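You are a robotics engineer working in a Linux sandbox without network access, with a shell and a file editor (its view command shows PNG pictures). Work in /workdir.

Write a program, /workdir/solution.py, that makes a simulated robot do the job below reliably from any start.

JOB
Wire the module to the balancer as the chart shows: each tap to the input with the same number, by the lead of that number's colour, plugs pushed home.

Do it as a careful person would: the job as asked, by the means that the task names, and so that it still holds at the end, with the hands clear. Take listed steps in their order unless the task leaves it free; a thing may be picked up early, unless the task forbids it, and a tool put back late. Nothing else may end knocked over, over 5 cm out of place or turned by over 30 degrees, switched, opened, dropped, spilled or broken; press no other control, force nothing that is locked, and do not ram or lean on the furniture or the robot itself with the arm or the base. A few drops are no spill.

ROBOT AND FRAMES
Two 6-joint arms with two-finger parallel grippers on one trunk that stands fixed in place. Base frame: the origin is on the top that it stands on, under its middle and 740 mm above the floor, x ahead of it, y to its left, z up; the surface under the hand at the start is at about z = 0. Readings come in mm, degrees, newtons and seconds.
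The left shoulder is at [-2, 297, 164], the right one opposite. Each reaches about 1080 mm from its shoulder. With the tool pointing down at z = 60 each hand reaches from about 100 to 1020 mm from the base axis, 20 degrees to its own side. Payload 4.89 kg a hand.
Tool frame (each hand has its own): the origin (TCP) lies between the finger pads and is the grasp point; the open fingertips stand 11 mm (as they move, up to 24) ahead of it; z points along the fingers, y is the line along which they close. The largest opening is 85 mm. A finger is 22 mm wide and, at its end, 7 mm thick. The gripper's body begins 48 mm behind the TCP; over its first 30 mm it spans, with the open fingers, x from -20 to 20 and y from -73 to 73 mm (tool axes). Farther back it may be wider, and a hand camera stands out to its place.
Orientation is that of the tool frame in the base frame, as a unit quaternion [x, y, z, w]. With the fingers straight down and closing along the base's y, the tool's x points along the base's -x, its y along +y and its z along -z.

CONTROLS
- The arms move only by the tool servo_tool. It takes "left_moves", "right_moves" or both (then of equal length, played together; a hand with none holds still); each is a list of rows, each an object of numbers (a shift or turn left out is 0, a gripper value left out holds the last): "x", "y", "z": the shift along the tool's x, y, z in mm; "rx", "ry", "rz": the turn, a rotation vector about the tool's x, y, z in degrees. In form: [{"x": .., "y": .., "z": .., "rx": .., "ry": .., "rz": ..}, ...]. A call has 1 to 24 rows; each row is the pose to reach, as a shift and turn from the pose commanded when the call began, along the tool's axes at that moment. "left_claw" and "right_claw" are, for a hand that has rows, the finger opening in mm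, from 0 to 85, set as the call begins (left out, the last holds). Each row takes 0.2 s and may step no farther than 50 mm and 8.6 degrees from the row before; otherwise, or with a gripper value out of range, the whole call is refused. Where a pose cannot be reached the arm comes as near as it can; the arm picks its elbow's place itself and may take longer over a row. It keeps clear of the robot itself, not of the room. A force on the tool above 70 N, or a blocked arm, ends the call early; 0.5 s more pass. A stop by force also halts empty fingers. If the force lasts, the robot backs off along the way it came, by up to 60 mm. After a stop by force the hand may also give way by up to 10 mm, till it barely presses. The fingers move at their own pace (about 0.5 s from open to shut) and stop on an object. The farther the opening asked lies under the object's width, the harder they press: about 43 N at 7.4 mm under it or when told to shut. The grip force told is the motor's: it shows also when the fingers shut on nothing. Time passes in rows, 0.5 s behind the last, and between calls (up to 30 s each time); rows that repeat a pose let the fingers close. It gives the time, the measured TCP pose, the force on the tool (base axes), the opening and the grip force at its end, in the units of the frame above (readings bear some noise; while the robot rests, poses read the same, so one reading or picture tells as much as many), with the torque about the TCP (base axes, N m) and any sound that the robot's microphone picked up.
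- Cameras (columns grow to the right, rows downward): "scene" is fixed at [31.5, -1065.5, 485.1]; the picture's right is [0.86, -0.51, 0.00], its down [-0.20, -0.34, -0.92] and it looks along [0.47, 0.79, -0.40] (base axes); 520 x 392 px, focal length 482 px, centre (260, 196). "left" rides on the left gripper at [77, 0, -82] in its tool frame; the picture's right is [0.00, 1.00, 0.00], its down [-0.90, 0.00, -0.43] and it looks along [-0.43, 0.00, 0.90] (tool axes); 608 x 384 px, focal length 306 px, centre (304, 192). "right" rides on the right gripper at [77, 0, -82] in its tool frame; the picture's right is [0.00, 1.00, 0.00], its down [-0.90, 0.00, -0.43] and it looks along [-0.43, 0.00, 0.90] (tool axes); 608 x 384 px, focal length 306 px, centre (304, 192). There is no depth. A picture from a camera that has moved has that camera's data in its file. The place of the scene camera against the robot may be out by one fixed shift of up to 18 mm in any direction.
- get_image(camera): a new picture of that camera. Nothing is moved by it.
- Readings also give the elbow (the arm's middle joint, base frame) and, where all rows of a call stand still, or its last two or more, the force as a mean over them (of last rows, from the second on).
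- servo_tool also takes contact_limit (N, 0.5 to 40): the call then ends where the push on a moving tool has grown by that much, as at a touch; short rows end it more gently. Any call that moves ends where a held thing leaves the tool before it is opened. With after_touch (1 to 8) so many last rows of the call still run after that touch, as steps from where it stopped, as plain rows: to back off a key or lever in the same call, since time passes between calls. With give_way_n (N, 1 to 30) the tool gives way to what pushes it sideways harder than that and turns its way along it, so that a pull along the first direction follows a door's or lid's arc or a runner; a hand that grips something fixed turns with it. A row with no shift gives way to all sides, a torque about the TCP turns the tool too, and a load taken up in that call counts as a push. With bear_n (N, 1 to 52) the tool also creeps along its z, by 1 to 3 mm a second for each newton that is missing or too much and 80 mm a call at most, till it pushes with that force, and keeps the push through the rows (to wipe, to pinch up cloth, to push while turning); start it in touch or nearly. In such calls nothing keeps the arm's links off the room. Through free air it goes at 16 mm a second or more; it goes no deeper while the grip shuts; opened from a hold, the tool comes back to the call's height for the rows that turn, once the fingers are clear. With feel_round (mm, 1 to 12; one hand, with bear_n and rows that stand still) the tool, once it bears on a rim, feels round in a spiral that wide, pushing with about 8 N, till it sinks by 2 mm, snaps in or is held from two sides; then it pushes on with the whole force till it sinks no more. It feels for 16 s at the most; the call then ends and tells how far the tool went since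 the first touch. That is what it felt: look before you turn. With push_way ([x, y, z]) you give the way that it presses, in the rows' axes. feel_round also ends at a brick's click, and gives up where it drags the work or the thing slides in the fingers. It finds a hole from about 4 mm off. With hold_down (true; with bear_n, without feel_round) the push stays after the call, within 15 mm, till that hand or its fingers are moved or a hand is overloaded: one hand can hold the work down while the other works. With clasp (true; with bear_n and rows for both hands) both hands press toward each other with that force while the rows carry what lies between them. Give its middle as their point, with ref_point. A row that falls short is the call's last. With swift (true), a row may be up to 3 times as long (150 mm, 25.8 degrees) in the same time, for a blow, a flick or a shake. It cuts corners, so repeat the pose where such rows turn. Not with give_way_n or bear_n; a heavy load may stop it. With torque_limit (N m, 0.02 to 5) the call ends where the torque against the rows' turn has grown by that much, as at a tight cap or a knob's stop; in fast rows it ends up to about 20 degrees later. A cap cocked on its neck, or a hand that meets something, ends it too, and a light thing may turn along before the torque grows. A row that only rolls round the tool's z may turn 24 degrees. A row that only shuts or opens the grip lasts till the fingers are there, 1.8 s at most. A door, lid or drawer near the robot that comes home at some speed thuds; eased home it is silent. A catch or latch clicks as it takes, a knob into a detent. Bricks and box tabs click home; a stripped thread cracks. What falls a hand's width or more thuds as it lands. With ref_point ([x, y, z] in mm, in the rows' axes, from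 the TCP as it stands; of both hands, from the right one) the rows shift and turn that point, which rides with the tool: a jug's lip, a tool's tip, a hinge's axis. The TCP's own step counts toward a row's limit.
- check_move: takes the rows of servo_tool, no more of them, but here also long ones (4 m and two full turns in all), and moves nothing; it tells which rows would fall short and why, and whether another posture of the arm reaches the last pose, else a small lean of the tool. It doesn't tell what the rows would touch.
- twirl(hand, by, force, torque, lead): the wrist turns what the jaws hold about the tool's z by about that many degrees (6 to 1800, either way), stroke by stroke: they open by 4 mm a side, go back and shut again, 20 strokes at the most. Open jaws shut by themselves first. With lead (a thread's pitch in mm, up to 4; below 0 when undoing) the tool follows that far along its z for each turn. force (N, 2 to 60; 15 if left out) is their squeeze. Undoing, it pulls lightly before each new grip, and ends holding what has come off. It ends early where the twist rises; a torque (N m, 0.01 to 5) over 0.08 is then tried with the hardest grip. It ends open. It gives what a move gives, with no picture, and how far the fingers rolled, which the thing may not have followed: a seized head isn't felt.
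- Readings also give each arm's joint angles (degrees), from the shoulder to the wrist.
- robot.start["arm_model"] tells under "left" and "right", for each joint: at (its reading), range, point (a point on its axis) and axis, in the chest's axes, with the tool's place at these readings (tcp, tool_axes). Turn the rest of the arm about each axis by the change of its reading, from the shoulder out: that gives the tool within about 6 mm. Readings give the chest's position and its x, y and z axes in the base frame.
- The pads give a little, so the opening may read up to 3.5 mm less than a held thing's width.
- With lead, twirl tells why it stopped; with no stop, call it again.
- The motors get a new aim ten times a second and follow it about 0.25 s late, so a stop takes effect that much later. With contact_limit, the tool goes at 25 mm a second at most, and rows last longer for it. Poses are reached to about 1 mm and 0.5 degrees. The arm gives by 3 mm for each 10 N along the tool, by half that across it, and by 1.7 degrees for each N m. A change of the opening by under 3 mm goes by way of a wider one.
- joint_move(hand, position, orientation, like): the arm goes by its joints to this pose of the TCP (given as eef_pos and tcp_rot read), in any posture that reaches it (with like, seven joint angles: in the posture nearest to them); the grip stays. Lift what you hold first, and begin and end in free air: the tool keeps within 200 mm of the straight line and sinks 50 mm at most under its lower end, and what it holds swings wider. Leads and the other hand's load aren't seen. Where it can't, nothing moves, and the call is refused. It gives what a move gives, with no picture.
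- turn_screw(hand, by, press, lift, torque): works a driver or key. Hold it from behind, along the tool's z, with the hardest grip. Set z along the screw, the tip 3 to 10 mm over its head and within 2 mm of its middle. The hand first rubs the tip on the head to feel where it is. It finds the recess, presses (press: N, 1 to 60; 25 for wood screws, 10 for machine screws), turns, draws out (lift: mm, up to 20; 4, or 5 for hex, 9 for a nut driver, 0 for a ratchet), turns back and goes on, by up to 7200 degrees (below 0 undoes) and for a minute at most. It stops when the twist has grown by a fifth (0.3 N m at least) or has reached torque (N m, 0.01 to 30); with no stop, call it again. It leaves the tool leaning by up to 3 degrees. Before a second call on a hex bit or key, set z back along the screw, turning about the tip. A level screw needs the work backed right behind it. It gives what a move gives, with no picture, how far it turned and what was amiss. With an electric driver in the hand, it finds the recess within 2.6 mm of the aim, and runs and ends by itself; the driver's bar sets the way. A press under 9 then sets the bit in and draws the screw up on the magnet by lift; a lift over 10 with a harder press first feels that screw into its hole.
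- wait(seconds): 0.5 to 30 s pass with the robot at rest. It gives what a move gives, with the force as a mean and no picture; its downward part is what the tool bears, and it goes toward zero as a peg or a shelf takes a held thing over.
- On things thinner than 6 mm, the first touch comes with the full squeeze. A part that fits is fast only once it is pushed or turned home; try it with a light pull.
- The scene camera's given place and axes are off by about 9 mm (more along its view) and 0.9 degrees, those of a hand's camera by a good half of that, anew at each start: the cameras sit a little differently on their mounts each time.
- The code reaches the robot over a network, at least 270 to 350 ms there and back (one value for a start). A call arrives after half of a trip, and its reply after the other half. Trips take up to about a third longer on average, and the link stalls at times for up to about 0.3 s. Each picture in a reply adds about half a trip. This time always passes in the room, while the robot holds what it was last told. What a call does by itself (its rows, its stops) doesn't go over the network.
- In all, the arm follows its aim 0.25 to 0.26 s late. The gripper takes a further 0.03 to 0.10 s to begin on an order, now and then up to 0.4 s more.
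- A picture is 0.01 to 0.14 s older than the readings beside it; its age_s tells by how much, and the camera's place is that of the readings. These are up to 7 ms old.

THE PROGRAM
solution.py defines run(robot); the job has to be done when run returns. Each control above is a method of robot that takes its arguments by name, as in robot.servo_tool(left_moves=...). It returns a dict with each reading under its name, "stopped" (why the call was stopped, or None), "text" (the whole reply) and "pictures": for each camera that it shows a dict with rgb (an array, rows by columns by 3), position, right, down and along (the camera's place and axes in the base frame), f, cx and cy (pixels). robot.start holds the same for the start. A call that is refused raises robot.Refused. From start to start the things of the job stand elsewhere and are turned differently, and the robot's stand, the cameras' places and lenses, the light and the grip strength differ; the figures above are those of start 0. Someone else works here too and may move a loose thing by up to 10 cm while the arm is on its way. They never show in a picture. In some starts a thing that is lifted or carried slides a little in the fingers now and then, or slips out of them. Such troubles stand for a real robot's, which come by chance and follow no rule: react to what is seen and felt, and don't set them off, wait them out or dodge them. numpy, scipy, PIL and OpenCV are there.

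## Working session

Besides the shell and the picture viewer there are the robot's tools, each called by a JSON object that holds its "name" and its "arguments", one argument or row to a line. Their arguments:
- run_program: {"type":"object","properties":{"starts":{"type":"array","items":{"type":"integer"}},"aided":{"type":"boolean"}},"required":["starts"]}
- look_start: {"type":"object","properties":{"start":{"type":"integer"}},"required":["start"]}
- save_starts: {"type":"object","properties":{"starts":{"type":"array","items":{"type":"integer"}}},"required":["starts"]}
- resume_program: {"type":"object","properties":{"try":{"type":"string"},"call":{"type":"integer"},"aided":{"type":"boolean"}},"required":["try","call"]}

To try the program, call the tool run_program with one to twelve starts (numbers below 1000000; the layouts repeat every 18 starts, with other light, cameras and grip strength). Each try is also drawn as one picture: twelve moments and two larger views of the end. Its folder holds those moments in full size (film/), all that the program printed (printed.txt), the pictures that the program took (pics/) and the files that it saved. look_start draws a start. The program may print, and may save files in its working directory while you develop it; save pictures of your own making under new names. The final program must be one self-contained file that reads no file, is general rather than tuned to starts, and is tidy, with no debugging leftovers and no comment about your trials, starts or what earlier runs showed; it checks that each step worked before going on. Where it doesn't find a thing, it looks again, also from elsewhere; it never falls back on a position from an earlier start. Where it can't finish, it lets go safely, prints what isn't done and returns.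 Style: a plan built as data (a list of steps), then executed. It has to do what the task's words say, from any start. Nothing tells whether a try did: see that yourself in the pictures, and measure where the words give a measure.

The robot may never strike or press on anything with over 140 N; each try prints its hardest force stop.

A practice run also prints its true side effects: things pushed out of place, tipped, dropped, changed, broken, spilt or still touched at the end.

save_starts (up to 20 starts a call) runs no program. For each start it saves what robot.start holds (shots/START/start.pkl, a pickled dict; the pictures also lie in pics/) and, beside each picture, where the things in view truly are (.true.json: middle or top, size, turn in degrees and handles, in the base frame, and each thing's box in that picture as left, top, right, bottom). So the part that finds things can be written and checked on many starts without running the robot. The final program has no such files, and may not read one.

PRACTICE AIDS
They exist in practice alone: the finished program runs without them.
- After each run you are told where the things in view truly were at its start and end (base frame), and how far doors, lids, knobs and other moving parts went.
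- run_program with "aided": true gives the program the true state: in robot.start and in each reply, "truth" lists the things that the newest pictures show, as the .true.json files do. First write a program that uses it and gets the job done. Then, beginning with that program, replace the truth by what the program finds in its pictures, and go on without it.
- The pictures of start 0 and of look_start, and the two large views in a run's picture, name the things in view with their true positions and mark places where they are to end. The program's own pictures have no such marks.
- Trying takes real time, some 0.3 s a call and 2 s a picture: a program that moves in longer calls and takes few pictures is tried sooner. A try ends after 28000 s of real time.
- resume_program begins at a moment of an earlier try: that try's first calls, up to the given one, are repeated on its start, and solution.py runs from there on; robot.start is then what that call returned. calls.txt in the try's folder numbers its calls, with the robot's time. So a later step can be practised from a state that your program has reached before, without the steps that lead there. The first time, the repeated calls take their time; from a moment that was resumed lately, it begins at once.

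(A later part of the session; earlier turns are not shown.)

```bash
cd /workdir && cat src/p9_job.py
```

```text
# ---------------------------------------------------------------- the job

ORDER = (1, 2, 3, 4, 8, 7, 6, 5)
TUGS_BY_ROUND, PATIENCE = (10, 20, 30, 40, 50, 60), 5400
# Each tug on a pinched lead: its lean out of the strip, the plug's twist, and whether the plug is first swung into line.
TUGS = ((0, 0, True), (-2, 0, True), (-2, 0, False), (0, 0, True), (-2, 0, True), (0, 90, True), (1, 0, True), (-1, 0, True))
Step = namedtuple("Step", "title action arguments tries")
Find = namedtuple("Find", "point socket mate anchor")
Plug = namedtuple("Plug", "T views socket mate anchor")
Choice = namedtuple("Choice", "merit grasp course direct")


class Lead:
    """One lead: its sockets, its colour, and what has been tried on it."""

    def __init__(self, number, colour):
        self.sockets, self.colour = [Socket(box, number) for box in SOCKET_TOP], colour
        self.side = side_of(number)
        self.failures, self.places, self.hints, self.left_alone = [], [], [], []
        self.pinches, self.caught, self.redo = [], [], set()
        self.stuck, self.tugs, self.relaid = None, 0, 0

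    def pinch_near(self, point):
        """Where the plug at this point was first found pinched in a strip, if it was."""
        return next((pinch for pinch in self.pinches if distance(pinch, point) < 60), None)

    def came_away(self, point):
        self.pinches, self.caught = [pinch for pinch in self.pinches if pinch is not self.pinch_near(point)], []

    def next_tug(self, strip, point):
        """How to pull next on its plug at this point, which is pinched in the strip."""
        lean, twist, swung = TUGS[self.tugs % len(TUGS)]
        outward = np.sign(carry(inverse(strip.T), self.pinch_near(point))[0]) * strip.T[:3, 0]
        return Tug(unit(UP + lean * outward), twist, swung)

    def setbacks(self, point):
        """The tool poses that have failed on the plug at this point."""
        return [tool for place, tool in self.failures if distance(place, point) < 25]

    def repeats(self, point, grasp):
        """How often much the same grasp has failed on the plug at this point."""
        return sum(distance(grasp.T[:3, 3], tool[:3, 3]) < 10 and angle_between(grasp.T, tool) < 20
                   for tool in self.setbacks(point))


class Job:
    def __init__(self, robot):
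        self.rig = Rig(robot)
        self.bench = Bench(self.rig)
        self.handler = Handler(self.rig, self.bench)
        self.leads, self.views, self.verified = [], [], set()

    def find_boxes(self):
        if not self.bench.tables:
            self.bench.find_boxes()

    def read_chart(self):
        if not self.bench.tables:
            raise Trouble("the boxes have not been found")
        if not self.leads:
            self.leads = [Lead(number, colour) for number, colour in enumerate(self.bench.read_chart())]

    def open_sockets(self, lead):
        return [socket for socket in lead.sockets if socket not in self.bench.plugged]

    def place(self, socket):
        return self.bench.seated(socket)[:3, 3]

    def loose(self, point):
        return all(distance(point, self.place(socket)) > 18 for socket in self.bench.plugged)

    def standing(self, point, slack):
        """Whether a plug with its middle here stands in a hole or a socket."""
        holes = np.vstack([self.bench.holes()] + [self.bench.sockets(box) for box in SOCKET_TOP])
        return np.linalg.norm(holes + UP * BODY[2] - point, axis=1).min() < slack

    def surveys(self, lead):
        """Sets of pictures in which the lead's plugs may show: first its side of the bench, then farther afield."""
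        bench, (x, y) = self.bench, self.bench.rows["balancer"][:2]
        for side, eyes in ((lead.side, [(70, 260, 0), (260, 260, 8)]), (lead.side, [(90, 60, 0), (250, 60, 5), (-20, 100, -12)]),
                           (lead.side, [(-10, 330, -15), (130, 470, 0), (300, 420, 15)]), (-lead.side, [(70, 260, 0), (260, 260, 8)])):
            poses = [looking(np.array([x + ahead, y + side * aside, 390]), lean) for ahead, aside, lean in eyes]
            for hand in HANDS[::side]:
                self.rig.park(OTHER[hand], poses)
                self.views = bench.try_looks(hand, poses)
                if self.views:
                    yield self.views
                    break

    def candidates(self, lead, views):
        """Places where a loose plug of this lead seems to be, the one to take first at the front."""
        bench, sockets = self.bench, self.open_sockets(lead)
        points = lead.hints + bench.standing_spots(views, lead.colour)
        points += [spot for spot, _ in bench.spots(views, lead.colour)
                   if self.loose(spot) and all(distance(spot, point) > 35 for point in points)]
        if len(sockets) == 1:
            anchor = self.place(next(socket for socket in lead.sockets if socket not in sockets))
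            return [Find(point, sockets[0], anchor, anchor) for point in points if distance(point, anchor) < LEASH + 70][:4]
        options = []
        for rank, point in enumerate(points[:4]):
            other = points[0 if rank else min(1, len(points) - 1)]
            mate = None if other is point else other
            anchor = mate if self.standing(other, 14) else None
            cramped = min(thing.gap(point) for thing in bench.things()[:2]) < 60 or self.strip_beside(point) is not None
            cost = 400 * len(lead.setbacks(point)) + 1000 * (rank > 1) - 150 * self.standing(point, 14) - 200 * cramped
            cost -= 300 * (rank < len(lead.hints))
            pulls = [max(distance(other, self.place(socket)) - 270, 0) * (1 if anchor is None else 5)
                     + 0.3 * abs(point[0] - self.place(socket)[0]) - 1000 * (distance(point, self.place(socket)) < 14)
                     for socket in sockets]
            options.append((cost + min(pulls), Find(point, sockets[np.argmin(pulls)], mate, anchor)))
        return [find for _, find in sorted(options, key=lambda option: option[0])]

    def study(self, lead, point):
        """Look closely at a place.  Gives the pose of the lead's plug there and the pictures, or None."""
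        bench, views, standing = self.bench, [], self.standing(point, 1)
        for count in range(1, 6):
            views.append(bench.close_look(point, views))
            if count > 1 and not standing:
                spots = [spot for spot, _ in bench.spots(views, lead.colour, 2)
                         if distance(spot[:2], point[:2]) < 60 and self.loose(spot)]
                if not spots and count > 2:
                    return None
                point = spots[0] if spots else point
            if count > 2:
                holes = np.vstack([bench.holes()] + [self.place(socket) - UP * BODY[2] for socket in self.open_sockets(lead)])
                fit = fit_plug(views, lead.colour, point, bench.things(), bench.strips(), holes)
                quality = fit.quality + 0.28 * (self.standing(fit.T[:3, 3], 4) and fit.T[2, 2] < -0.95)
                if quality < 0.4 or not self.loose(fit.T[:3, 3]):
                    return None
                if quality > 0.5 and (fit.lead > 0.025 or count == 5):
                    return fit.T, views
        return None

    def finds(self, lead):
        """Places worth a close look, survey after survey; a pinched plug comes first, one that cannot be taken last."""
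        seen, stuck = [], []
        yield from lead.caught
        for count, views in enumerate(self.surveys(lead)):
            if count == 0:
                self.bench.follow_module(views)
            for find in self.candidates(lead, views):
                if all(distance(find.point, point) > 20 for point in seen):
                    seen.append(find.point)
                    if lead.stuck is not None and distance(find.point, lead.stuck) < 40:
                        stuck.append(find)
                    else:
                        yield find
        yield from stuck

    def first_plug(self, lead, finds):
        """The first plug of the lead that a close look finds at one of these places, or None."""
        for find in finds:
            with contextlib.suppress(Trouble):
                found = self.study(lead, find.point)
                if found is not None:
                    return Plug(*found, *find[1:])
        return None

    def seated_plug(self, socket):
        """The plug that stands in this socket."""
        lead, views = self.leads[socket.number], []
        for _ in range(3):
            views.append(self.bench.close_look(self.place(socket), views))
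        self.bench.follow_module(views)
        anchor = next((self.place(other) for other in lead.sockets if other != socket and other in self.bench.plugged), None)
        T = self.bench.seated(socket, self.bench.plugged[socket].yaw)
        return Plug(T, views, socket, lead.stuck if anchor is None else anchor, anchor)

    def locate(self, lead):
        """The lead's plug that is to be taken next."""
        plug = self.seated_plug(min(lead.redo)) if lead.redo else self.first_plug(lead, self.finds(lead))
        if plug is None:
            self.call_for_tow(lead, np.mean([self.place(socket) for socket in lead.sockets], axis=0) * [1, 1, 0])
            raise Trouble("no loose plug of it was found")
        return plug

    def call_for_tow(self, lead, point):
        """Have the lead's other plug taken next, out of its socket if need be, to drag this one into the open."""
        lead.stuck, lead.caught = point, []
        lead.redo |= set(lead.sockets) & set(self.bench.plugged)

    def choose(self, lead, plug):
        """The best grasp, the lead's course, and whether the plug can go to the socket without being laid down."""
        handler, T, best = self.handler, plug.T, Choice(-np.inf, None, None, False)
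        wanted = plug.socket is not None and (plug.anchor is None or distance(plug.anchor, self.place(plug.socket) + UP * 70) < LEASH)
        takers = {hand: wanted and handler.takers(OTHER[hand], plug.socket) for hand in HANDS}
        for reach, leaning, most in ((60, False, 80), (120, True, 300)):
            near = clutter(plug.views, T, lead.colour, reach)
            course, options = lead_course(T, near, plug.mate), grasp_options(T) + lead_options(T, near, plug.anchor, leaning)
            options = [option for option in options if option[0] == "top" or self.loose(T[:3, 3])]
            for grasp in rank_grasps(self.rig, T, options, near, most):
                if grasp.merit <= best.merit:
                    break
                hold = Hold(grasp.hand, grasp.kind, grasp.T, T, course)
                seating = handler.prospect(hold, plug.socket, takers[grasp.hand]) if wanted else None
                if seating is not None:
                    cost = 0.7 * min(seating, 9) + 3 * len(lead.setbacks(T[:3, 3]))
                elif wanted:
                    cost = 9 * (grasp.kind in PINCHED) + 3.5 * lead.relaid
                else:
                    cost = 3 * (grasp.kind == "pin")
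                option = Choice(grasp.merit - cost - 5 * lead.repeats(T[:3, 3], grasp), grasp, course, seating is not None)
                best = max(best, option, key=lambda option: option.merit)
            if best.merit > -11:
                break
        return best

    def choose_with_care(self, lead, plug):
        """As choose; if that gives nothing good, look from more sides and choose again."""
        choice, count = self.choose(lead, plug), len(plug.views)
        if choice.merit < -5 or choice.grasp.kind == "lead":
            with contextlib.suppress(Trouble):
                while len(plug.views) < 5:
                    plug.views.append(self.bench.close_look(plug.T[:3, 3], plug.views))
        return choice if len(plug.views) == count else self.choose(lead, plug)

    @contextlib.contextmanager
    def attempt(self, lead, point, grasp):
        """If what follows goes wrong, note the grasp as a failure and lay the plug down if it is still held."""
        self.verified.clear()
        try:
            yield
        except Trouble:
            lead.failures.append((point, grasp.T))
            if self.handler.hold is not None and self.handler.holds():
                with contextlib.suppress(Trouble):
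                    self.lay_down(lead, point)
            raise

    def connect(self, lead, plug):
        """Take a plug and seat it; if it lies badly or has no socket to go to, lay it down in a better place."""
        handler, point = self.handler, plug.T[:3, 3]
        drawn = [socket for socket in lead.sockets if socket in self.bench.plugged and distance(self.place(socket), point) < 10]
        _, grasp, course, direct = self.choose_with_care(lead, plug)
        if grasp is None or len(lead.setbacks(point)) % 4 == 3:
            lead.failures.append((point, plug.T))
            if drawn:
                lead.redo -= set(drawn)
            elif grasp is None or lead.pinch_near(point) is None:
                self.call_for_tow(lead, point)
            raise Trouble("its plug cannot be taken where it lies")
        towing = lead.stuck is not None and distance(lead.stuck, point) > 40 and len(self.open_sockets(lead) + drawn) == 2
        with self.attempt(lead, point, grasp):
            handler.seize(grasp, plug.T, lead.colour, course, None if towing else plug.anchor)
            handler.lift()
            for socket in drawn:
                self.forget(socket)
            lead.came_away(point)
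            if towing:
                handler.tow(lead.stuck, lead.side)
            lead.stuck, lead.hints = None, []
            lead.relaid = 0 if direct or plug.socket is None else lead.relaid + 1
            if not direct:
                return self.lay_down(lead, point)
            if grasp.kind == "pin":
                handler.hand_over(plug.socket)
            lead.hints = [self.place(plug.socket)]
            handler.insert(plug.socket)
            lead.hints = []

    def forget(self, socket):
        """Take note that this socket is empty again."""
        del self.bench.plugged[socket]
        self.leads[socket.number].redo.discard(socket)

    def lay_down(self, lead, origin):
        handler, hand = self.handler, self.handler.hold.hand
        load = self.rig.loads[hand]
        for place in self.bench.free_places(self.views, lead.colour, origin, load, hand, lead.places + [origin]):
            with contextlib.suppress(NoWay):
                handler.put_down(place, origin if load.anchor is None else load.anchor)
                lead.places.append(place)
                lead.hints = [place + UP * 4]
                return
        raise Trouble("there is no place to lay the plug down")

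    def strip_beside(self, point, within=18):
        """The strip on or against which a plug with its middle here lies, if any."""
        strip = min(self.bench.strips(), key=lambda strip: strip.gap(point))
        return strip if strip.gap(point) < within and not self.standing(point, 5) else None

    def pinched_pose(self, lead, T):
        """The plug's pose with its boot in a strip, if it seems to point there or the plug has not come away; or None."""
        known = lead.pinch_near(T[:3, 3]) is not None
        strip, suspect = self.strip_beside(T[:3, 3], 18 + 12 * known), known or lead.setbacks(T[:3, 3])
        if strip is not None:
            for within, roll in itertools.product((1, 12)[:1 + known], LOOK_ALIKE_TURNS[:4 if suspect else 1]):
                if strip.gap(carry(T @ roll, BOOT_END)) < within:
                    return T @ roll
        return None

    def freeing_grasp(self, lead, T, strip, tug, near):
        """The firmest grasp with which the plug can be swung up onto the strip, or None, and the plug's pose in it."""
        best, square = (-np.inf, None, T), squared(T, strip)
        for held, off in ((T, 0), (square, distance(T[:3, 3], square[:3, 3]) + 1)):
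            ways = {kind: mountings(held, kind, strip, tug) for kind in FACES}
            for grasp in rank_grasps(self.rig, held, freeing_options(held, off), near)[:120]:
                merit = grasp.merit - 3 * lead.repeats(T[:3, 3], grasp)
                if tug.swung and merit - ways[grasp.kind][0][0] > best[0] + 0.5:
                    merit -= self.handler.mounting(grasp.hand, grasp.kind, inverse(grasp.T) @ held, ways[grasp.kind])[0]
                elif tug.swung:
                    continue
                best = max(best, (merit, grasp, held), key=lambda option: option[0])
        return best[1:]

    def free(self, lead, plug):
        """Try to work a pinched lead loose, and lay its plug down."""
        handler, T, point = self.handler, plug.T, plug.T[:3, 3]
        if lead.pinch_near(point) is None:
            lead.pinches.append(point)
        lead.caught = [Find(point, *plug[2:])]
        strip, near = self.strip_beside(point, np.inf), clutter(plug.views, T, lead.colour, 60)
        tug = lead.next_tug(strip, point)
        grasp, T = self.freeing_grasp(lead, T, strip, tug, near)
        lead.tugs += 1
        if grasp is None:
            return self.connect(lead, plug._replace(socket=None))
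        with self.attempt(lead, point, grasp):
            handler.seize(grasp, T, lead.colour, lead_course(T, near, plug.mate), plug.anchor)
            if handler.comes_up(UP, 7) or handler.holds() and handler.work_free(strip, tug):
                lead.came_away(point)
                return self.lay_down(lead, point)
            handler.let_go(25)
            lead.failures.append((point, grasp.T))

    def lead_to_work_on(self, number, most_tugs):
        """The lead, time after time, till it has had so many tugs in vain or time is up."""
        if not self.leads:
            raise Trouble("the chart has not been read")
        lead = self.leads[number - 1]
        for _ in range(14):
            if lead.caught and lead.tugs >= most_tugs or self.rig.time > PATIENCE:
                return
            yield lead
        raise Trouble("it is hard to get on with")

    def in_the_way(self, lead, point):
        """Whether a plug here lies where leads that are wired before its own will hang."""
        return lead.sockets[0].number + 1 not in ORDER[::4] and self.bench.loops(lead.side).gap(point) < -8 and not self.standing(point, 8)

    def awkward(self, lead):
        """Places where a plug of the lead seems to lie against a strip or in the way, and has not been left alone."""
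        yield from lead.caught
        for views in itertools.islice(self.surveys(lead), 1):
            for find in self.candidates(lead, views)[:3]:
                suspect = self.in_the_way(lead, find.point) or self.strip_beside(find.point, 24) is not None
                if suspect and all(distance(find.point, point) > 25 for point in lead.left_alone):
                    lead.left_alone.append(find.point)
                    yield find

    def clear(self, number, most_tugs):
        """Free the lead if a strip pinches it, and move its plugs from where other leads will hang."""
        for lead in self.lead_to_work_on(number, most_tugs):
            plug = self.first_plug(lead, self.awkward(lead)) if not self.bench.plugged else None
            if plug is None:
                return
            pinched, lead.caught = self.pinched_pose(lead, plug.T), []
            if pinched is not None:
                self.free(lead, plug._replace(T=pinched))
            elif self.in_the_way(lead, plug.T[:3, 3]) and len(lead.places) < 4:
                lead.left_alone = [point for point in lead.left_alone if distance(point, plug.T[:3, 3]) > 40]
                self.connect(lead, plug._replace(socket=None))

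    def wire(self, number, most_tugs):
        """Seat both plugs of a lead; if it is pinched in a strip, give up for now after so many tugs in all."""
        for lead in self.lead_to_work_on(number, most_tugs):
            if not self.open_sockets(lead) and not lead.redo:
                return
            plug = self.locate(lead)
            pinched, lead.caught = self.pinched_pose(lead, plug.T), []
            try:
                self.connect(lead, plug) if pinched is None else self.free(lead, plug._replace(T=pinched))
            except Blocked:
                if self.handler.hold is not None or not self.make_room(plug.socket):
                    return

    def make_room(self, socket):
        """Draw the plugs next to this socket and lay them down; they are seated again later.  False if there are none."""
        beside = [other for other in self.bench.plugged if other.box == socket.box and abs(other.number - socket.number) == 1]
        for other in beside:
            self.connect(self.leads[other.number], self.seated_plug(other)._replace(socket=None))
        return bool(beside)

    def check(self):
        """Once all plugs are in, press on each; one that is missing or stands high is to be seated again."""
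        if not self.leads or self.wanting():
            return
        self.bench.find_module_again()
        for socket in sorted(set(self.bench.plugged) - self.verified):
            height = self.handler.press(socket)
            if height < -3.5:
                self.forget(socket)
            elif height < HOME_WITHIN:
                self.verified.add(socket)
            else:
                self.leads[socket.number].redo.add(socket)

    def retire(self):
        for hand in HANDS:
            self.rig.travel(hand, PARKING[hand][0], 85)

    def wanting(self):
        return [f"{lead.colour} lead to the {socket.box}" for lead in self.leads for socket in lead.sockets
                if socket not in self.bench.plugged or socket in lead.redo]

    def undone(self):
        if not self.leads:
            return ["all of the wiring"]
        return self.wanting() or ["the final press on the plugs"] * (self.verified != set(self.bench.plugged))

    def execute(self, step):
        for _ in range(step.tries):
            try:
                return step.action(self, *step.arguments)
            except Trouble as trouble:
                print(f"{step.title}: {trouble}")
            finally:
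                if self.handler.hold is not None:
                    with contextlib.suppress(Trouble):
                        self.handler.give_up()


def plan(most_tugs):
    """One round of the job.  The leads go in from the ends inward, so that none lies over an empty socket."""
    return ([Step("find the boxes", Job.find_boxes, (), 2), Step("read the chart", Job.read_chart, (), 2)]
            + [Step(f"clear lead {number}", Job.clear, (number, most_tugs), 5) for number in ORDER]
            + [Step(f"wire lead {number}", Job.wire, (number, most_tugs), 8) for number in ORDER]
            + [Step("press every plug home", Job.check, (), 2), Step("clear the hands", Job.retire, (), 3)])


def run(robot):
    job = Job(robot)
    for most_tugs in TUGS_BY_ROUND:
        for step in plan(most_tugs):
            job.execute(step)
        if not job.undone():
            print("All eight leads are wired.")
            return
    print("Not done:", ", ".join(job.undone()))
```

```bash
cd /workdir && cat src/p8*.py
```

```text
# ---------------------------------------------------------------- handling

PUSH_LIMIT, HOVER, RELEASE, WELCOME = 22.0, 66.0, 20.5, 30.0
HOME_WITHIN, SWEEPS = 1.7, (0, 30, 30, 45, 45)
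SEAT_YAWS = (55, 40, 20, 0, -20, -40, -55, 75, 90, 105, 125, 145, 165, 180, -165, -145, -125)
PULL_LENGTH, HARDEST_PULL = 50.0, 40.0
Seat = namedtuple("Seat", "cost yaw winding")
Tug = namedtuple("Tug", "way twist swung")


def mountings(T, kind, strip, tug):
    """Ways to swing a plug whose lead is pinched in the strip round the end of its boot, till it is in line with the tug.

    It may roll between the fingers.  Gives costs and paths, as if it did not roll; the cheapest first."""
    root, boot, hinge, ways = carry(T, BOOT_END), T[:3, 0], np.eye(3)[1 if kind == "sides" else 2], []
    goal = carry(strip.T, np.clip(carry(inverse(strip.T), root), [-14, -80, 6], [14, 80, 99]))
    axis, angle = np.cross(boot, -tug.way), max(np.degrees(np.arccos(-boot @ tug.way)) - 10, 0)
    for twist, rolled in itertools.product(range(-90, 91, 45), (0, 0.25, 0.5, 0.75, 1, 1.25)):
        roll = -rolled * angle * (unit(axis) @ T[:3, :3] @ hinge)
        shares = [(k / 7 * (1 + 0.12 * rolled), 0) for k in range(1, 8)] + [(1, k / 4) for k in range(1, 5)]
        stops = [pose(goal, turn(axis, part * angle) @ turn(boot, share * twist)) @ pose(-root) @ T
                 @ pose(axes=turn(hinge, part * roll)) for part, share in shares]
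        ways.append((0.03 * abs(abs(twist) - tug.twist) + 0.06 * abs(roll), np.array(through([T] + stops, 3))))
    return sorted(ways, key=lambda way: way[0])


def squared(T, strip):
    """The pose of a pinched plug once it is swung round the end of its boot till that points squarely into the strip."""
    root, askew = carry(T, BOOT_END), (bearing(T[:3, 0]) - bearing(strip.T[:3, 0]) + 90) % 180 - 90
    return pose(root, turn(UP, -askew)) @ pose(-root) @ T


class Hold:
    """A plug in a hand.  It keeps count of how far the plug's turns wind its lead round it, for a lead
    that is wound by over half a turn gets under the plug and keeps it from going home."""

    def __init__(self, hand, kind, tool, T, course):
        self.hand, self.kind, self.tool, self.course = hand, kind, tool, course
        self.grip = inverse(tool) @ T
        if kind in PINCHED:
            middle, pin = PINCHED[kind].mean(axis=0), self.grip[:3, 2]
            boot = np.cross([0, np.sign(self.grip[1, 1]), 0], pin) if kind == "top" else self.grip[:3, 0]
            axes = frame(pin * [1, 0, 1], boot)
            self.grip = pose(carry(self.grip, middle) * [1, 0, 1] - axes @ middle, axes)

    def hang(self):
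        """How much lead there is between the fingers and the plug."""
        return distance(self.grip[:3, 3], UP * TIP) if self.kind == "lead" else 0.0

    def winding(self, tools):
        """The winding in degrees with the hand at these poses; at 0 the boot points to the lead's far end."""
        (far_end, start, bend), first, plugs = self.course, self.tool @ self.grip, tools @ self.grip
        swing = wrist_yaw(self.hand, tools) - wrist_yaw(self.hand, self.tool)
        turned = swing + wrapped(heading(plugs) - heading(first) - swing)
        circled = wrapped(bearing(far_end - plugs[..., :3, 3]) - bearing(far_end - first[:3, 3]))
        return bend + wrapped(heading(first) - start) + turned - circled

    def passed(self, tool, taking):
        """The other hand's hold once it has taken the plug over; the poses are of this hand and of that."""
        T = tool @ self.grip
        course = Course(self.course.far_end, heading(T), self.winding(tool)[0])
        return Hold(OTHER[self.hand], "top", taking, T, course)

    def best_seat(self, seats, shunned=()):
        """Of these yaws and tool poses, the one with the lead little wound and the boot turned away from empty sockets."""
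        yaws, windings = seats[0], self.winding(seats[1])
        costs = np.minimum(np.abs(yaws - SEAT_YAWS[0]), 90) / 18 + 2 * (yaws < -10) + np.maximum(np.abs(windings) - 100, 0) / 12
        costs += sum(12 * (np.abs(windings - winding) < 65) for winding in shunned)
        return min(map(Seat, costs, yaws, windings))

    def passing_cost(self, tool, grip, seats):
        """What it costs to seat the plug if the other hand takes it over with this grip."""
        return self.passed(tool, tool @ self.grip @ grip).best_seat(seats).cost + 2.0 * (grip[0, 0] > 0)

    def offers(self, headings, slopes):
        """Axes of the plug that show its back to the other hand."""
        upright = frame(UP, self.grip[2, :3]).T
        return [frame(turn(UP, 90 * SIDE[self.hand] + by) @ turn([0, 1, 0], slope) @ [1, 0, 0], -UP) @ upright
                for by in headings for slope in slopes]

    def fitting(self, takers, spare):
        """Those of the other hand's grips that leave this much room between the two hands."""
        giving, T = posture(self.hand, self.tool, 22), self.tool @ self.grip
        return [(grip, seats) for grip, seats in takers
                if hands_gap(giving, posture(OTHER[self.hand], T @ grip, WELCOME))[0] > spare]


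class Handler:
    """Takes, passes, carries and seats one plug at a time."""

    def __init__(self, rig, bench):
        self.rig, self.bench = rig, bench
        self.hold = self.colour = None

    # -------- taking and letting go

    def plug(self):
        return self.rig.at[self.hold.hand] @ self.hold.grip

    def shut(self, hand, kind):
        """Close the fingers; on a plug's back lightly first, to feel for a lead in between.  True if the width is right."""
        rig, (low, high) = self.rig, WIDTHS[kind]
        if kind == "top" and (rig.claw(hand, high) > high + 1.2 or rig.squeeze[hand] > 10):
            return False
        return low < rig.claw(hand, SHUT_TO.get(kind, 0)) < high

    def holds(self):
        low, high = WIDTHS[self.hold.kind]
        return max(low - 0.5, 0.5) < self.rig.opening[self.hold.hand] < high + 1

    def check_hold(self):
        if not self.holds():
            raise Trouble(f"the plug slipped in the {self.hold.hand} hand")

    def nudge(self, by, step=STEP_MM, **options):
        hand = self.hold.hand
        return self.rig.line(hand, shifted(self.rig.aim[hand], by), step, **options)

    def approach(self, hand, goal, slack):
        """Move in along the fingers, gently.  False if something was in the way."""
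        rig = self.rig
        if rig.settle(hand, backed(goal, 16), 0.8, 7):
            for _ in range(2):
                short = (goal[:3, 3] - rig.at[hand][:3, 3]) @ goal[:3, 2]
                if short < 0.6 or not rig.line(hand, backed(rig.aim[hand], -short), 3.5, contact_limit=6):
                    break
        return distance(rig.at[hand][:3, 3], goal[:3, 3]) < slack

    def withdraw(self, hand, opening, by=55):
        self.rig.claw(hand, opening)
        self.rig.line(hand, backed(self.rig.aim[hand], by), 25)

    def seize(self, grasp, T, colour, course, anchor):
        """Close the fingers on the plug; anchor is where the other end of its lead is held fast, if it is."""
        rig, hand = self.rig, grasp.hand
        rig.park(OTHER[hand], [grasp.T, backed(grasp.T, 48)])
        rig.travel(hand, backed(grasp.T, 48), grasp.opening)
        slack = {"pin": 3.5, "top": max(carry(inverse(T) @ grasp.T, UP * TIP)[2] + BODY[2] - 12, 4)}.get(grasp.kind, 6)
        if not any(self.approach(hand, shifted(grasp.T, by * T[:3, 2]), slack) for by in (0, 2.5)[:1 + (grasp.kind == "pin")]):
            self.withdraw(hand, grasp.opening)
            raise Trouble("the fingers met something on the way in")
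        tool = rig.at[hand]
        if not self.shut(hand, grasp.kind):
            width = rig.opening[hand]
            self.withdraw(hand, max(grasp.opening, width + 5))
            raise Trouble(f"the fingers shut to {width} mm")
        self.hold, self.colour = Hold(hand, grasp.kind, tool, T, course), colour
        hang = self.hold.hang()
        rig.loads[hand] = Load(np.clip(hang, 25, 60), anchor, LEASH - 0.5 * hang)

    def lift(self):
        pin = self.plug()[:3, 2]
        risen = self.nudge(32 * (-pin if pin[2] < -0.9 and self.hold.kind == "top" else UP), 8, contact_limit=PUSH_LIMIT)
        self.check_hold()
        if not risen and self.rig.stopped:
            raise Trouble("the plug does not come up")

    def carry_to(self, goal):
        self.rig.travel(self.hold.hand, goal)
        self.check_hold()

    def measure(self, views):
        """Find anew how the plug sits in the fingers."""
        hold = self.hold
        grip, quality = fit_held(views, self.colour, self.rig.at[hold.hand], hold.grip, hold.kind)
        if quality < 0.2 and hold.kind == "pin":
            raise Trouble("the plug is not seen in the hand")
        moved = distance(carry(grip, UP * PIN_TIP), carry(hold.grip, UP * PIN_TIP))
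        if quality > (0.38 if moved > 9 and hold.kind == "top" else 0.1):
            hold.grip = grip

    def let_go(self, opening):
        hold, self.hold = self.hold, None
        del self.rig.loads[hold.hand]
        self.withdraw(hold.hand, max(opening, OPENINGS.get(hold.kind, 0)))

    def put_down(self, place, toward):
        """Lay the held plug on the mat at this place, with its lead running toward that point if the arm allows."""
        rig, hold = self.rig, self.hold
        hand, grip, hang, axes = hold.hand, hold.grip, hold.hang(), rig.aim[hold.hand][:3, :3]
        if hold.kind == "top":
            axes = turn(np.cross(UP, self.plug()[:3, 0]) @ axes[:, 1] * axes[:, 1], 35) @ axes
        elif hold.kind in FACES:
            axes = turn(np.cross(axes[:, 2], -UP), np.degrees(np.arccos(-axes[2, 2]))) @ axes
        opening = OPENINGS.get(hold.kind, 25)
        points = np.vstack([finger_points(opening)] + [carry(grip, OUTLINE)] * (hold.kind != "lead"))
        height = 3 + 5 * (hold.kind == "lead") - (points @ axes[2]).min()
        options = []
        for yaw in range(-150, 181, 30):
            turned = turn(UP, yaw) @ axes
            run = unit(turned @ (UP * TIP - grip[:3, 3] if hang else grip[:3, 0]) * [1, 1, 0])
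            tool = pose((place - turned @ grip[:3, 3]) * [1, 1, 0] + UP * height, turned)
            above = shifted(tool, UP * max(70, hang + 20) - run * max(hang - 45, 0))
            if rig.gap(hand, [tool, above], opening, 2).min() > 0:
                cost = 0.003 * abs(yaw) + 0.008 * abs(hold.winding(tool)[0]) - run @ unit((toward - place) * [1, 1, 0])
                options.append((cost, tool, above))
        for _, tool, above in sorted(options, key=lambda option: option[0]):
            with contextlib.suppress(NoWay):
                rig.park(OTHER[hand], [tool, above])
                self.carry_to(above)
                rig.line(hand, tool, 5, contact_limit=6)
                return self.let_go(25)
        raise NoWay("there is no way to lay the plug down")

    def give_up(self):
        """Lower whatever is held till it rests on something, and let it go."""
        rig, hand = self.rig, self.hold.hand
        if rig.opening[hand] > 0.5:
            other = rig.standing(OTHER[hand])
            way = [shifted(rig.aim[hand], UP * -by) for by in range(0, 300, 5)]
            way = list(itertools.takewhile(lambda T: rig.gap(hand, T, 25, 6, other)[0] > 0, way))
            if way:
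                rig.play({hand: way}, contact_limit=5)
        self.let_go(25)

    # -------- plugs that are stuck

    def tow(self, stuck, side):
        """Walk the held plug outward, so that the lead drags its other plug from where it is stuck into the open."""
        x, y = self.bench.rows["balancer"][:2]
        places = np.mgrid[-100:451:50, 250:701:50, 110:111].reshape(3, -1).T * [1, side, 1] + [x, y, 0]
        dragged = places + unit(stuck - places) * np.minimum(np.linalg.norm(stuck - places, axis=1), LEASH)[:, None]
        order = np.argsort(np.linalg.norm(dragged - [x + 95, y + side * 280, 0], axis=1))
        for place, yaw in itertools.product(places[order[:40]], (0, -45, 45)):
            with contextlib.suppress(NoWay):
                return self.carry_to(pose(place, turn(UP, yaw) @ self.rig.aim[self.hold.hand][:3, :3]))

    def mounting(self, hand, kind, grip, ways):
        """Of these ways to swing a plug, the first that the hand can follow with this grip: its cost and the hand's poses."""
        def clear(poses):
            gaps = [self.rig.gap(hand, moved, OPENINGS[kind], -1) for moved in (poses, poses @ pose([0, 0, -50]))]
            return (np.minimum(*gaps) > 0) & (poses[:, 2, 2] < -0.4)

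        ends = np.array([poses[-1] for _, poses in ways]) @ inverse(grip)
        for k in np.flatnonzero(clear(ends) & clear(pose(UP * PULL_LENGTH) @ ends))[:8]:
            path = ways[k][1] @ inverse(grip)
            if clear(path[2::2]).all():
                return ways[k][0], list(path)
        return 30.0, []

    def comes_up(self, way, limit):
        """Whether the held plug can be lifted with less than this force; if not it is put back."""
        rig, hand = self.rig, self.hold.hand
        start = rig.aim[hand]
        risen = self.nudge(way * PULL_LENGTH, 2.2, contact_limit=limit) and np.linalg.norm(rig.force[hand]) < 7
        if self.holds() and not risen:
            rig.line(hand, start, 10)
        return risen and self.holds()

    def work_free(self, strip, tug):
        """Draw the held plug's lead out of the strip that pinches it."""
        rig, hold = self.rig, self.hold
        if tug.swung:
            ways = mountings(rig.aim[hold.hand] @ hold.grip, hold.kind, strip, tug)
            path = self.mounting(hold.hand, hold.kind, hold.grip, ways)[1]
            rig.play({hold.hand: [rig.aim[hold.hand]] + path}, contact_limit=30)
        return self.holds() and self.comes_up(tug.way, HARDEST_PULL)

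    # -------- passing from hand to hand

    def seats(self, hand, grip, socket):
        """The yaws at which this hand can seat a plug that it holds like this, and its poses there; or None."""
        yaws = np.array([yaw for yaw in SEAT_YAWS if self.bench.boot_has_room(socket, yaw)])
        tools = np.array([self.bench.seated(socket, yaw) for yaw in yaws]) @ inverse(grip)
        clear = np.all([self.rig.gap(hand, pose(UP * by) @ tools, RELEASE, 1) > 0 for by in (0, HOVER)], axis=0)
        return (yaws[clear], tools[clear]) if clear.any() else None

    def takers(self, hand, socket):
        """The grips from behind (tool in the plug's frame) with which this hand can seat the plug, with their seats."""
        ways = [(grip, self.seats(hand, inverse(grip), socket)) for grip in top_grips()]
        return [(grip, seats) for grip, seats in ways if seats is not None]

    def prospect(self, hold, socket, takers):
        """What it would cost to seat a plug from this hold; None if it would have to be laid down first."""
        if hold.kind == "top":
            seats = self.seats(hold.hand, hold.grip, socket)
            return seats and hold.best_seat(seats).cost
        takers = hold.fitting(takers, 2) if hold.kind == "pin" else []
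        if not takers:
            return None
        place = (hold.tool[:3, 3] + self.bench.seated(socket)[:3, 3]) / 2 * [1, 1, 0] + UP * 185
        tools = np.array([pose(place, axes) for axes in hold.offers((-30, 30), (45,))]) @ inverse(hold.grip)
        return min([hold.passing_cost(tool, *taker) for tool in tools[solve_arm(hold.hand, tools)[1] > 0]
                    for taker in takers], default=5.0)

    def meetings(self, socket):
        """Poses of the plug in the air at which the other hand can take it over, and its grips; the best first."""
        rig, hold = self.rig, self.hold
        giver, taker, anchor = hold.hand, OTHER[hold.hand], rig.loads[hold.hand].anchor
        target, here = self.bench.seated(socket)[:3, 3], self.plug()[:3, 3]
        places = np.mgrid[20:171:75, -300:301:60, 140:231:45].reshape(3, -1).T + self.bench.rows["balancer"] * [1, 1, 0]
        cost = np.linalg.norm(places - here, axis=1) + np.linalg.norm(places - target, axis=1) + 0.6 * places[:, 2]
        cost += 2 * np.maximum((places[:, 1] - target[1]) * np.sign(target[1] - here[1]), 0)
        usable = np.min([space.gap(places) for space in rig.loose], axis=0) > 55
        if anchor is not None:
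            usable &= np.linalg.norm(places - anchor, axis=1) < LEASH - 45
        found, takers = [], hold.fitting(self.takers(taker, socket), 0)
        offers, wrist = hold.offers(range(-60, 61, 20), (35, 45, 55)), rig.standing(giver).joints[0, 5]
        for k in [k for k in np.argsort(cost) if usable[k] and takers]:
            poses = np.array([pose(places[k], axes) for axes in offers])
            tools = poses @ inverse(hold.grip)
            giving, leaving = posture(giver, tools, 22), rig.gap(giver, tools @ pose([0, 0, -70]), 22)
            gaps = np.minimum(rig.gap(giver, tools, 22, 15), leaving)
            costs = cost[k] + 0.2 * np.abs(giving.joints[:, 5] - wrist) + 100 * np.abs(poses[:, 2, 2] + 0.707)
            for grip, seats in takers:
                room = np.min([gaps] + [rig.gap(taker, poses @ backed(grip, by), WELCOME, 15, giving) for by in (0, 75)], axis=0)
                options = [(costs[n] - 8 * min(room[n], 12) + 40 * hold.passing_cost(tools[n], grip, seats), poses[n], grip)
                           for n in np.flatnonzero(room > 0)]
                found += sorted(options, key=lambda option: option[0])[:1]
            if len(found) >= 12:
                break
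        return [option[1:] for option in sorted(found, key=lambda option: option[0])]

    def hand_over(self, socket):
        """Pass the plug, held by its pin, to the other hand, which takes it from behind."""
        tried = []
        for _ in range(6):
            for meeting, grip in self.meetings(socket):
                if all(distance(meeting[:3, 3], place) > 1 for place in tried):
                    tried.append(meeting[:3, 3])
                    with contextlib.suppress(NoWay):
                        self.carry_to(meeting @ inverse(self.hold.grip))
                        return self.receive(socket, grip)
                    break
        raise Trouble("the plug could not be handed over")

    def receive(self, socket, grip):
        rig, bench, hold = self.rig, self.bench, self.hold
        giver, taker = hold.hand, OTHER[hold.hand]
        views, takers, giving = [bench.look(giver)], self.takers(taker, socket), rig.standing(giver)
        for _ in range(3):
            standby = backed(self.plug() @ grip, 70)
            rig.travel(taker, standby, WELCOME)
            views.append(bench.look(taker))
            self.measure(views)
            T = self.plug()
            grips = [(hold.passing_cost(rig.at[giver], way, seats) + 0.03 * angle_between(T @ way, standby), way)
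                     for way, seats in takers
                     if rig.gap(taker, [T @ backed(way, by) for by in (0, 35, 70)], WELCOME, 5, giving).min() > -3]
            if not grips:
                raise NoWay("the other hand cannot reach the plug")
            grip = min(grips, key=lambda option: option[0])[1]
            if angle_between(T @ grip, standby) < 20:
                break
        else:
            rig.travel(taker, backed(T @ grip, 70), WELCOME)
        rig.line(taker, backed(T @ grip, 40), 20)
        for shallower in (0, 9):
            reached = self.approach(taker, backed(T @ grip, shallower), 5)
            taken = hold.passed(rig.at[giver], rig.at[taker])
            if reached and self.shut(taker, "top"):
                break
            rig.claw(taker, WELCOME)
        else:
            self.withdraw(taker, WELCOME, 70)
            self.check_hold()
            raise NoWay("the other hand did not get hold of the plug")
        self.hold, rig.loads[taker] = taken, rig.loads.pop(giver)
        self.withdraw(giver, 22, 70)
        self.check_hold()

    # -------- seating

    def height(self, home):
        return self.plug()[2, 3] - home[2, 3]

    def over(self, home, height):
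        """The tool pose that holds the plug at this height above its home."""
        return shifted(home @ inverse(self.hold.grip), UP * height)

    def inspect(self, socket):
        """Measure the grip, with the hand's own camera and from the side.  Gives the row of sockets as seen, or None."""
        bench, hand, T = self.bench, self.hold.hand, self.plug()
        views = [bench.look(hand)]
        with contextlib.suppress(Trouble):
            views.append(bench.near_look(OTHER[hand], carry(T, [0, 0, 25]),
                                         lambda ways: 80 * np.minimum(np.abs(ways @ T[:3, 1]), 0.78), 200.0))
        rows = [bench.row_seen(view, socket.box) for view in views]
        row = next((row for row in rows if row is not None), None)
        for view, own in zip(views, rows):
            if own is not None:
                view.move(bench.seated(socket, 0, row)[:3, 3] - bench.seated(socket, 0, own)[:3, 3])
        self.measure(views)
        if socket.box == "module":
            bench.follow_module(views)
        return row

    def gauge(self, socket, home, sweep_by):
        """Touch the box behind the socket with the pin, to learn just how far that stands out; then sweep the
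        pin so far forward, to push leads off the socket.  False if the plug is held up."""
        rig, hold, front = self.rig, self.hold, self.bench.seated(socket)[:3, 0]
        stops = [shifted(self.over(home, height), -13 * front) for height in (HOVER, PIN_LENGTH + 5)]
        wanted = stops + [self.over(home, 0), shifted(self.over(home, PIN_LENGTH), sweep_by * front)]
        if rig.gap(hold.hand, wanted, RELEASE, -9, rig.standing(OTHER[hold.hand])).min() < 0:
            rig.park(OTHER[hold.hand], wanted)
        if not rig.play({hold.hand: through([rig.aim[hold.hand]] + stops)}, contact_limit=CARRY_LIMIT):
            return False
        self.nudge(UP * -11, 1.5, contact_limit=5)
        error = self.height(home) - PIN_LENGTH
        if rig.stopped and -3 < error < 4:
            hold.grip = inverse(rig.at[hold.hand]) @ shifted(self.plug(), UP * -error)
        self.nudge(UP * (2.5 if sweep_by else 4))
        if sweep_by:
            self.nudge((13 + sweep_by) * front, 5, contact_limit=5)
            rig.play({hold.hand: through([rig.aim[hold.hand], self.over(home, PIN_LENGTH + 5)])}, contact_limit=5)
        return True

    def push_in(self, home):
        """Lower the pin into the socket and push; if it binds, let the plug right itself and push again.

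        False if the fingers could not close on it again, and it is left to the final press."""
        rig, hand = self.rig, self.hold.hand
        if not rig.settle(hand, self.over(home, PIN_LENGTH + 3), 0.55, CARRY_LIMIT):
            return True
        self.nudge(UP * -10.5, 2, contact_limit=6)
        if self.height(home) > PIN_LENGTH - 4:
            self.nudge(UP * 2)
            rig.play({hand: [rig.aim[hand]] * 2}, bear_n=16, feel_round=4, push_way=list(-rig.aim[hand][2, :3]))
        if self.height(home) < PIN_LENGTH - 4:
            self.nudge(UP * -(self.height(home) + 10), 3, contact_limit=PUSH_LIMIT)
        if 4.6 < self.height(home) < 9:
            rig.claw(hand, 17.5)
            if not self.shut(hand, "top"):
                return False
            self.nudge(UP * -(self.height(home) + 10), 3, contact_limit=PUSH_LIMIT)
        self.check_hold()
        return True

    def insert(self, socket):
        """Carry the plug, held from behind, to its socket and push it home.  If a lead gets under it,
        it is drawn out, the socket is swept, and other yaws are tried."""
        rig, bench, hold, blocked = self.rig, self.bench, self.hold, []
        for _ in SWEEPS:
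            seats = self.seats(hold.hand, hold.grip, socket)
            if seats is None:
                raise Trouble(f"the {hold.hand} hand cannot reach the socket")
            seat = hold.best_seat(seats, blocked[1:])
            home = bench.seated(socket, seat.yaw)
            rig.park(OTHER[hold.hand], [self.over(home, 0), self.over(home, 80)])
            hovers = [shifted(self.over(home, HOVER), ahead * bench.seated(socket)[:3, 0]) for ahead in (40, 0)]
            self.carry_to(hovers[int(rig.gap(hold.hand, hovers[0], RELEASE)[0] < 0)])
            expected, home = home, bench.seated(socket, seat.yaw, self.inspect(socket))
            if distance(home[:3, 3], expected[:3, 3]) > 20:
                continue
            held = not self.gauge(socket, home, SWEEPS[len(blocked)]) or self.push_in(home)
            if not held or self.height(home) < HOME_WITHIN:
                bench.plugged[socket] = Seated(self.colour, seat.yaw)
                bench.furnish()
                return self.let_go(RELEASE)
            if self.height(home) < 6:
                blocked.append(seat.winding)
            self.nudge(UP * (HOVER - self.height(home)), 6, contact_limit=30)
            self.check_hold()
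        raise Blocked("a lead keeps the plug from going home") if len(blocked) > 2 else Trouble("the plug does not go in")

    def press(self, socket):
        """Push on the back of the plug in this socket with shut fingers.  Gives its height above its home.

        If it seems to stand high, its edges are tried too, for a lead may lie across its back."""
        rig, home = self.rig, self.bench.seated(socket)
        for hand, side in itertools.product(hands_for(home[:3, 3]), (-1, 1)):
            tool = reaching(carry(home, -UP * BODY[2]), -UP, side * home[:3, 0], 0)
            if rig.gap(hand, [tool, backed(tool, 40)], 0, 1).min() > 0:
                rig.park(OTHER[hand], [tool, backed(tool, 40)])
                rig.travel(hand, backed(tool, 40), 0)
                heights = []
                for x, y in ((0, 0), (13, 0), (-13, 0), (0, 8.5), (0, -8.5)):
                    rig.settle(hand, tool @ pose([x, y, -18]), 1.2, PUSH_LIMIT)
                    rig.line(hand, tool @ pose([x, y, 11]), 3, contact_limit=PUSH_LIMIT)
                    heights.append(rig.at[hand][2, 3] - tool[2, 3])
                    settled = heights[0] < HOME_WITHIN or abs(heights[-1]) < min(HOME_WITHIN, heights[0] - 2)
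                    rig.line(hand, tool @ pose([x, y, -50 if settled or y < 0 else -18]), 25)
                    if settled:
                        return heights[-1]
                return heights[0]
        raise Trouble("no hand can press the plug")
```

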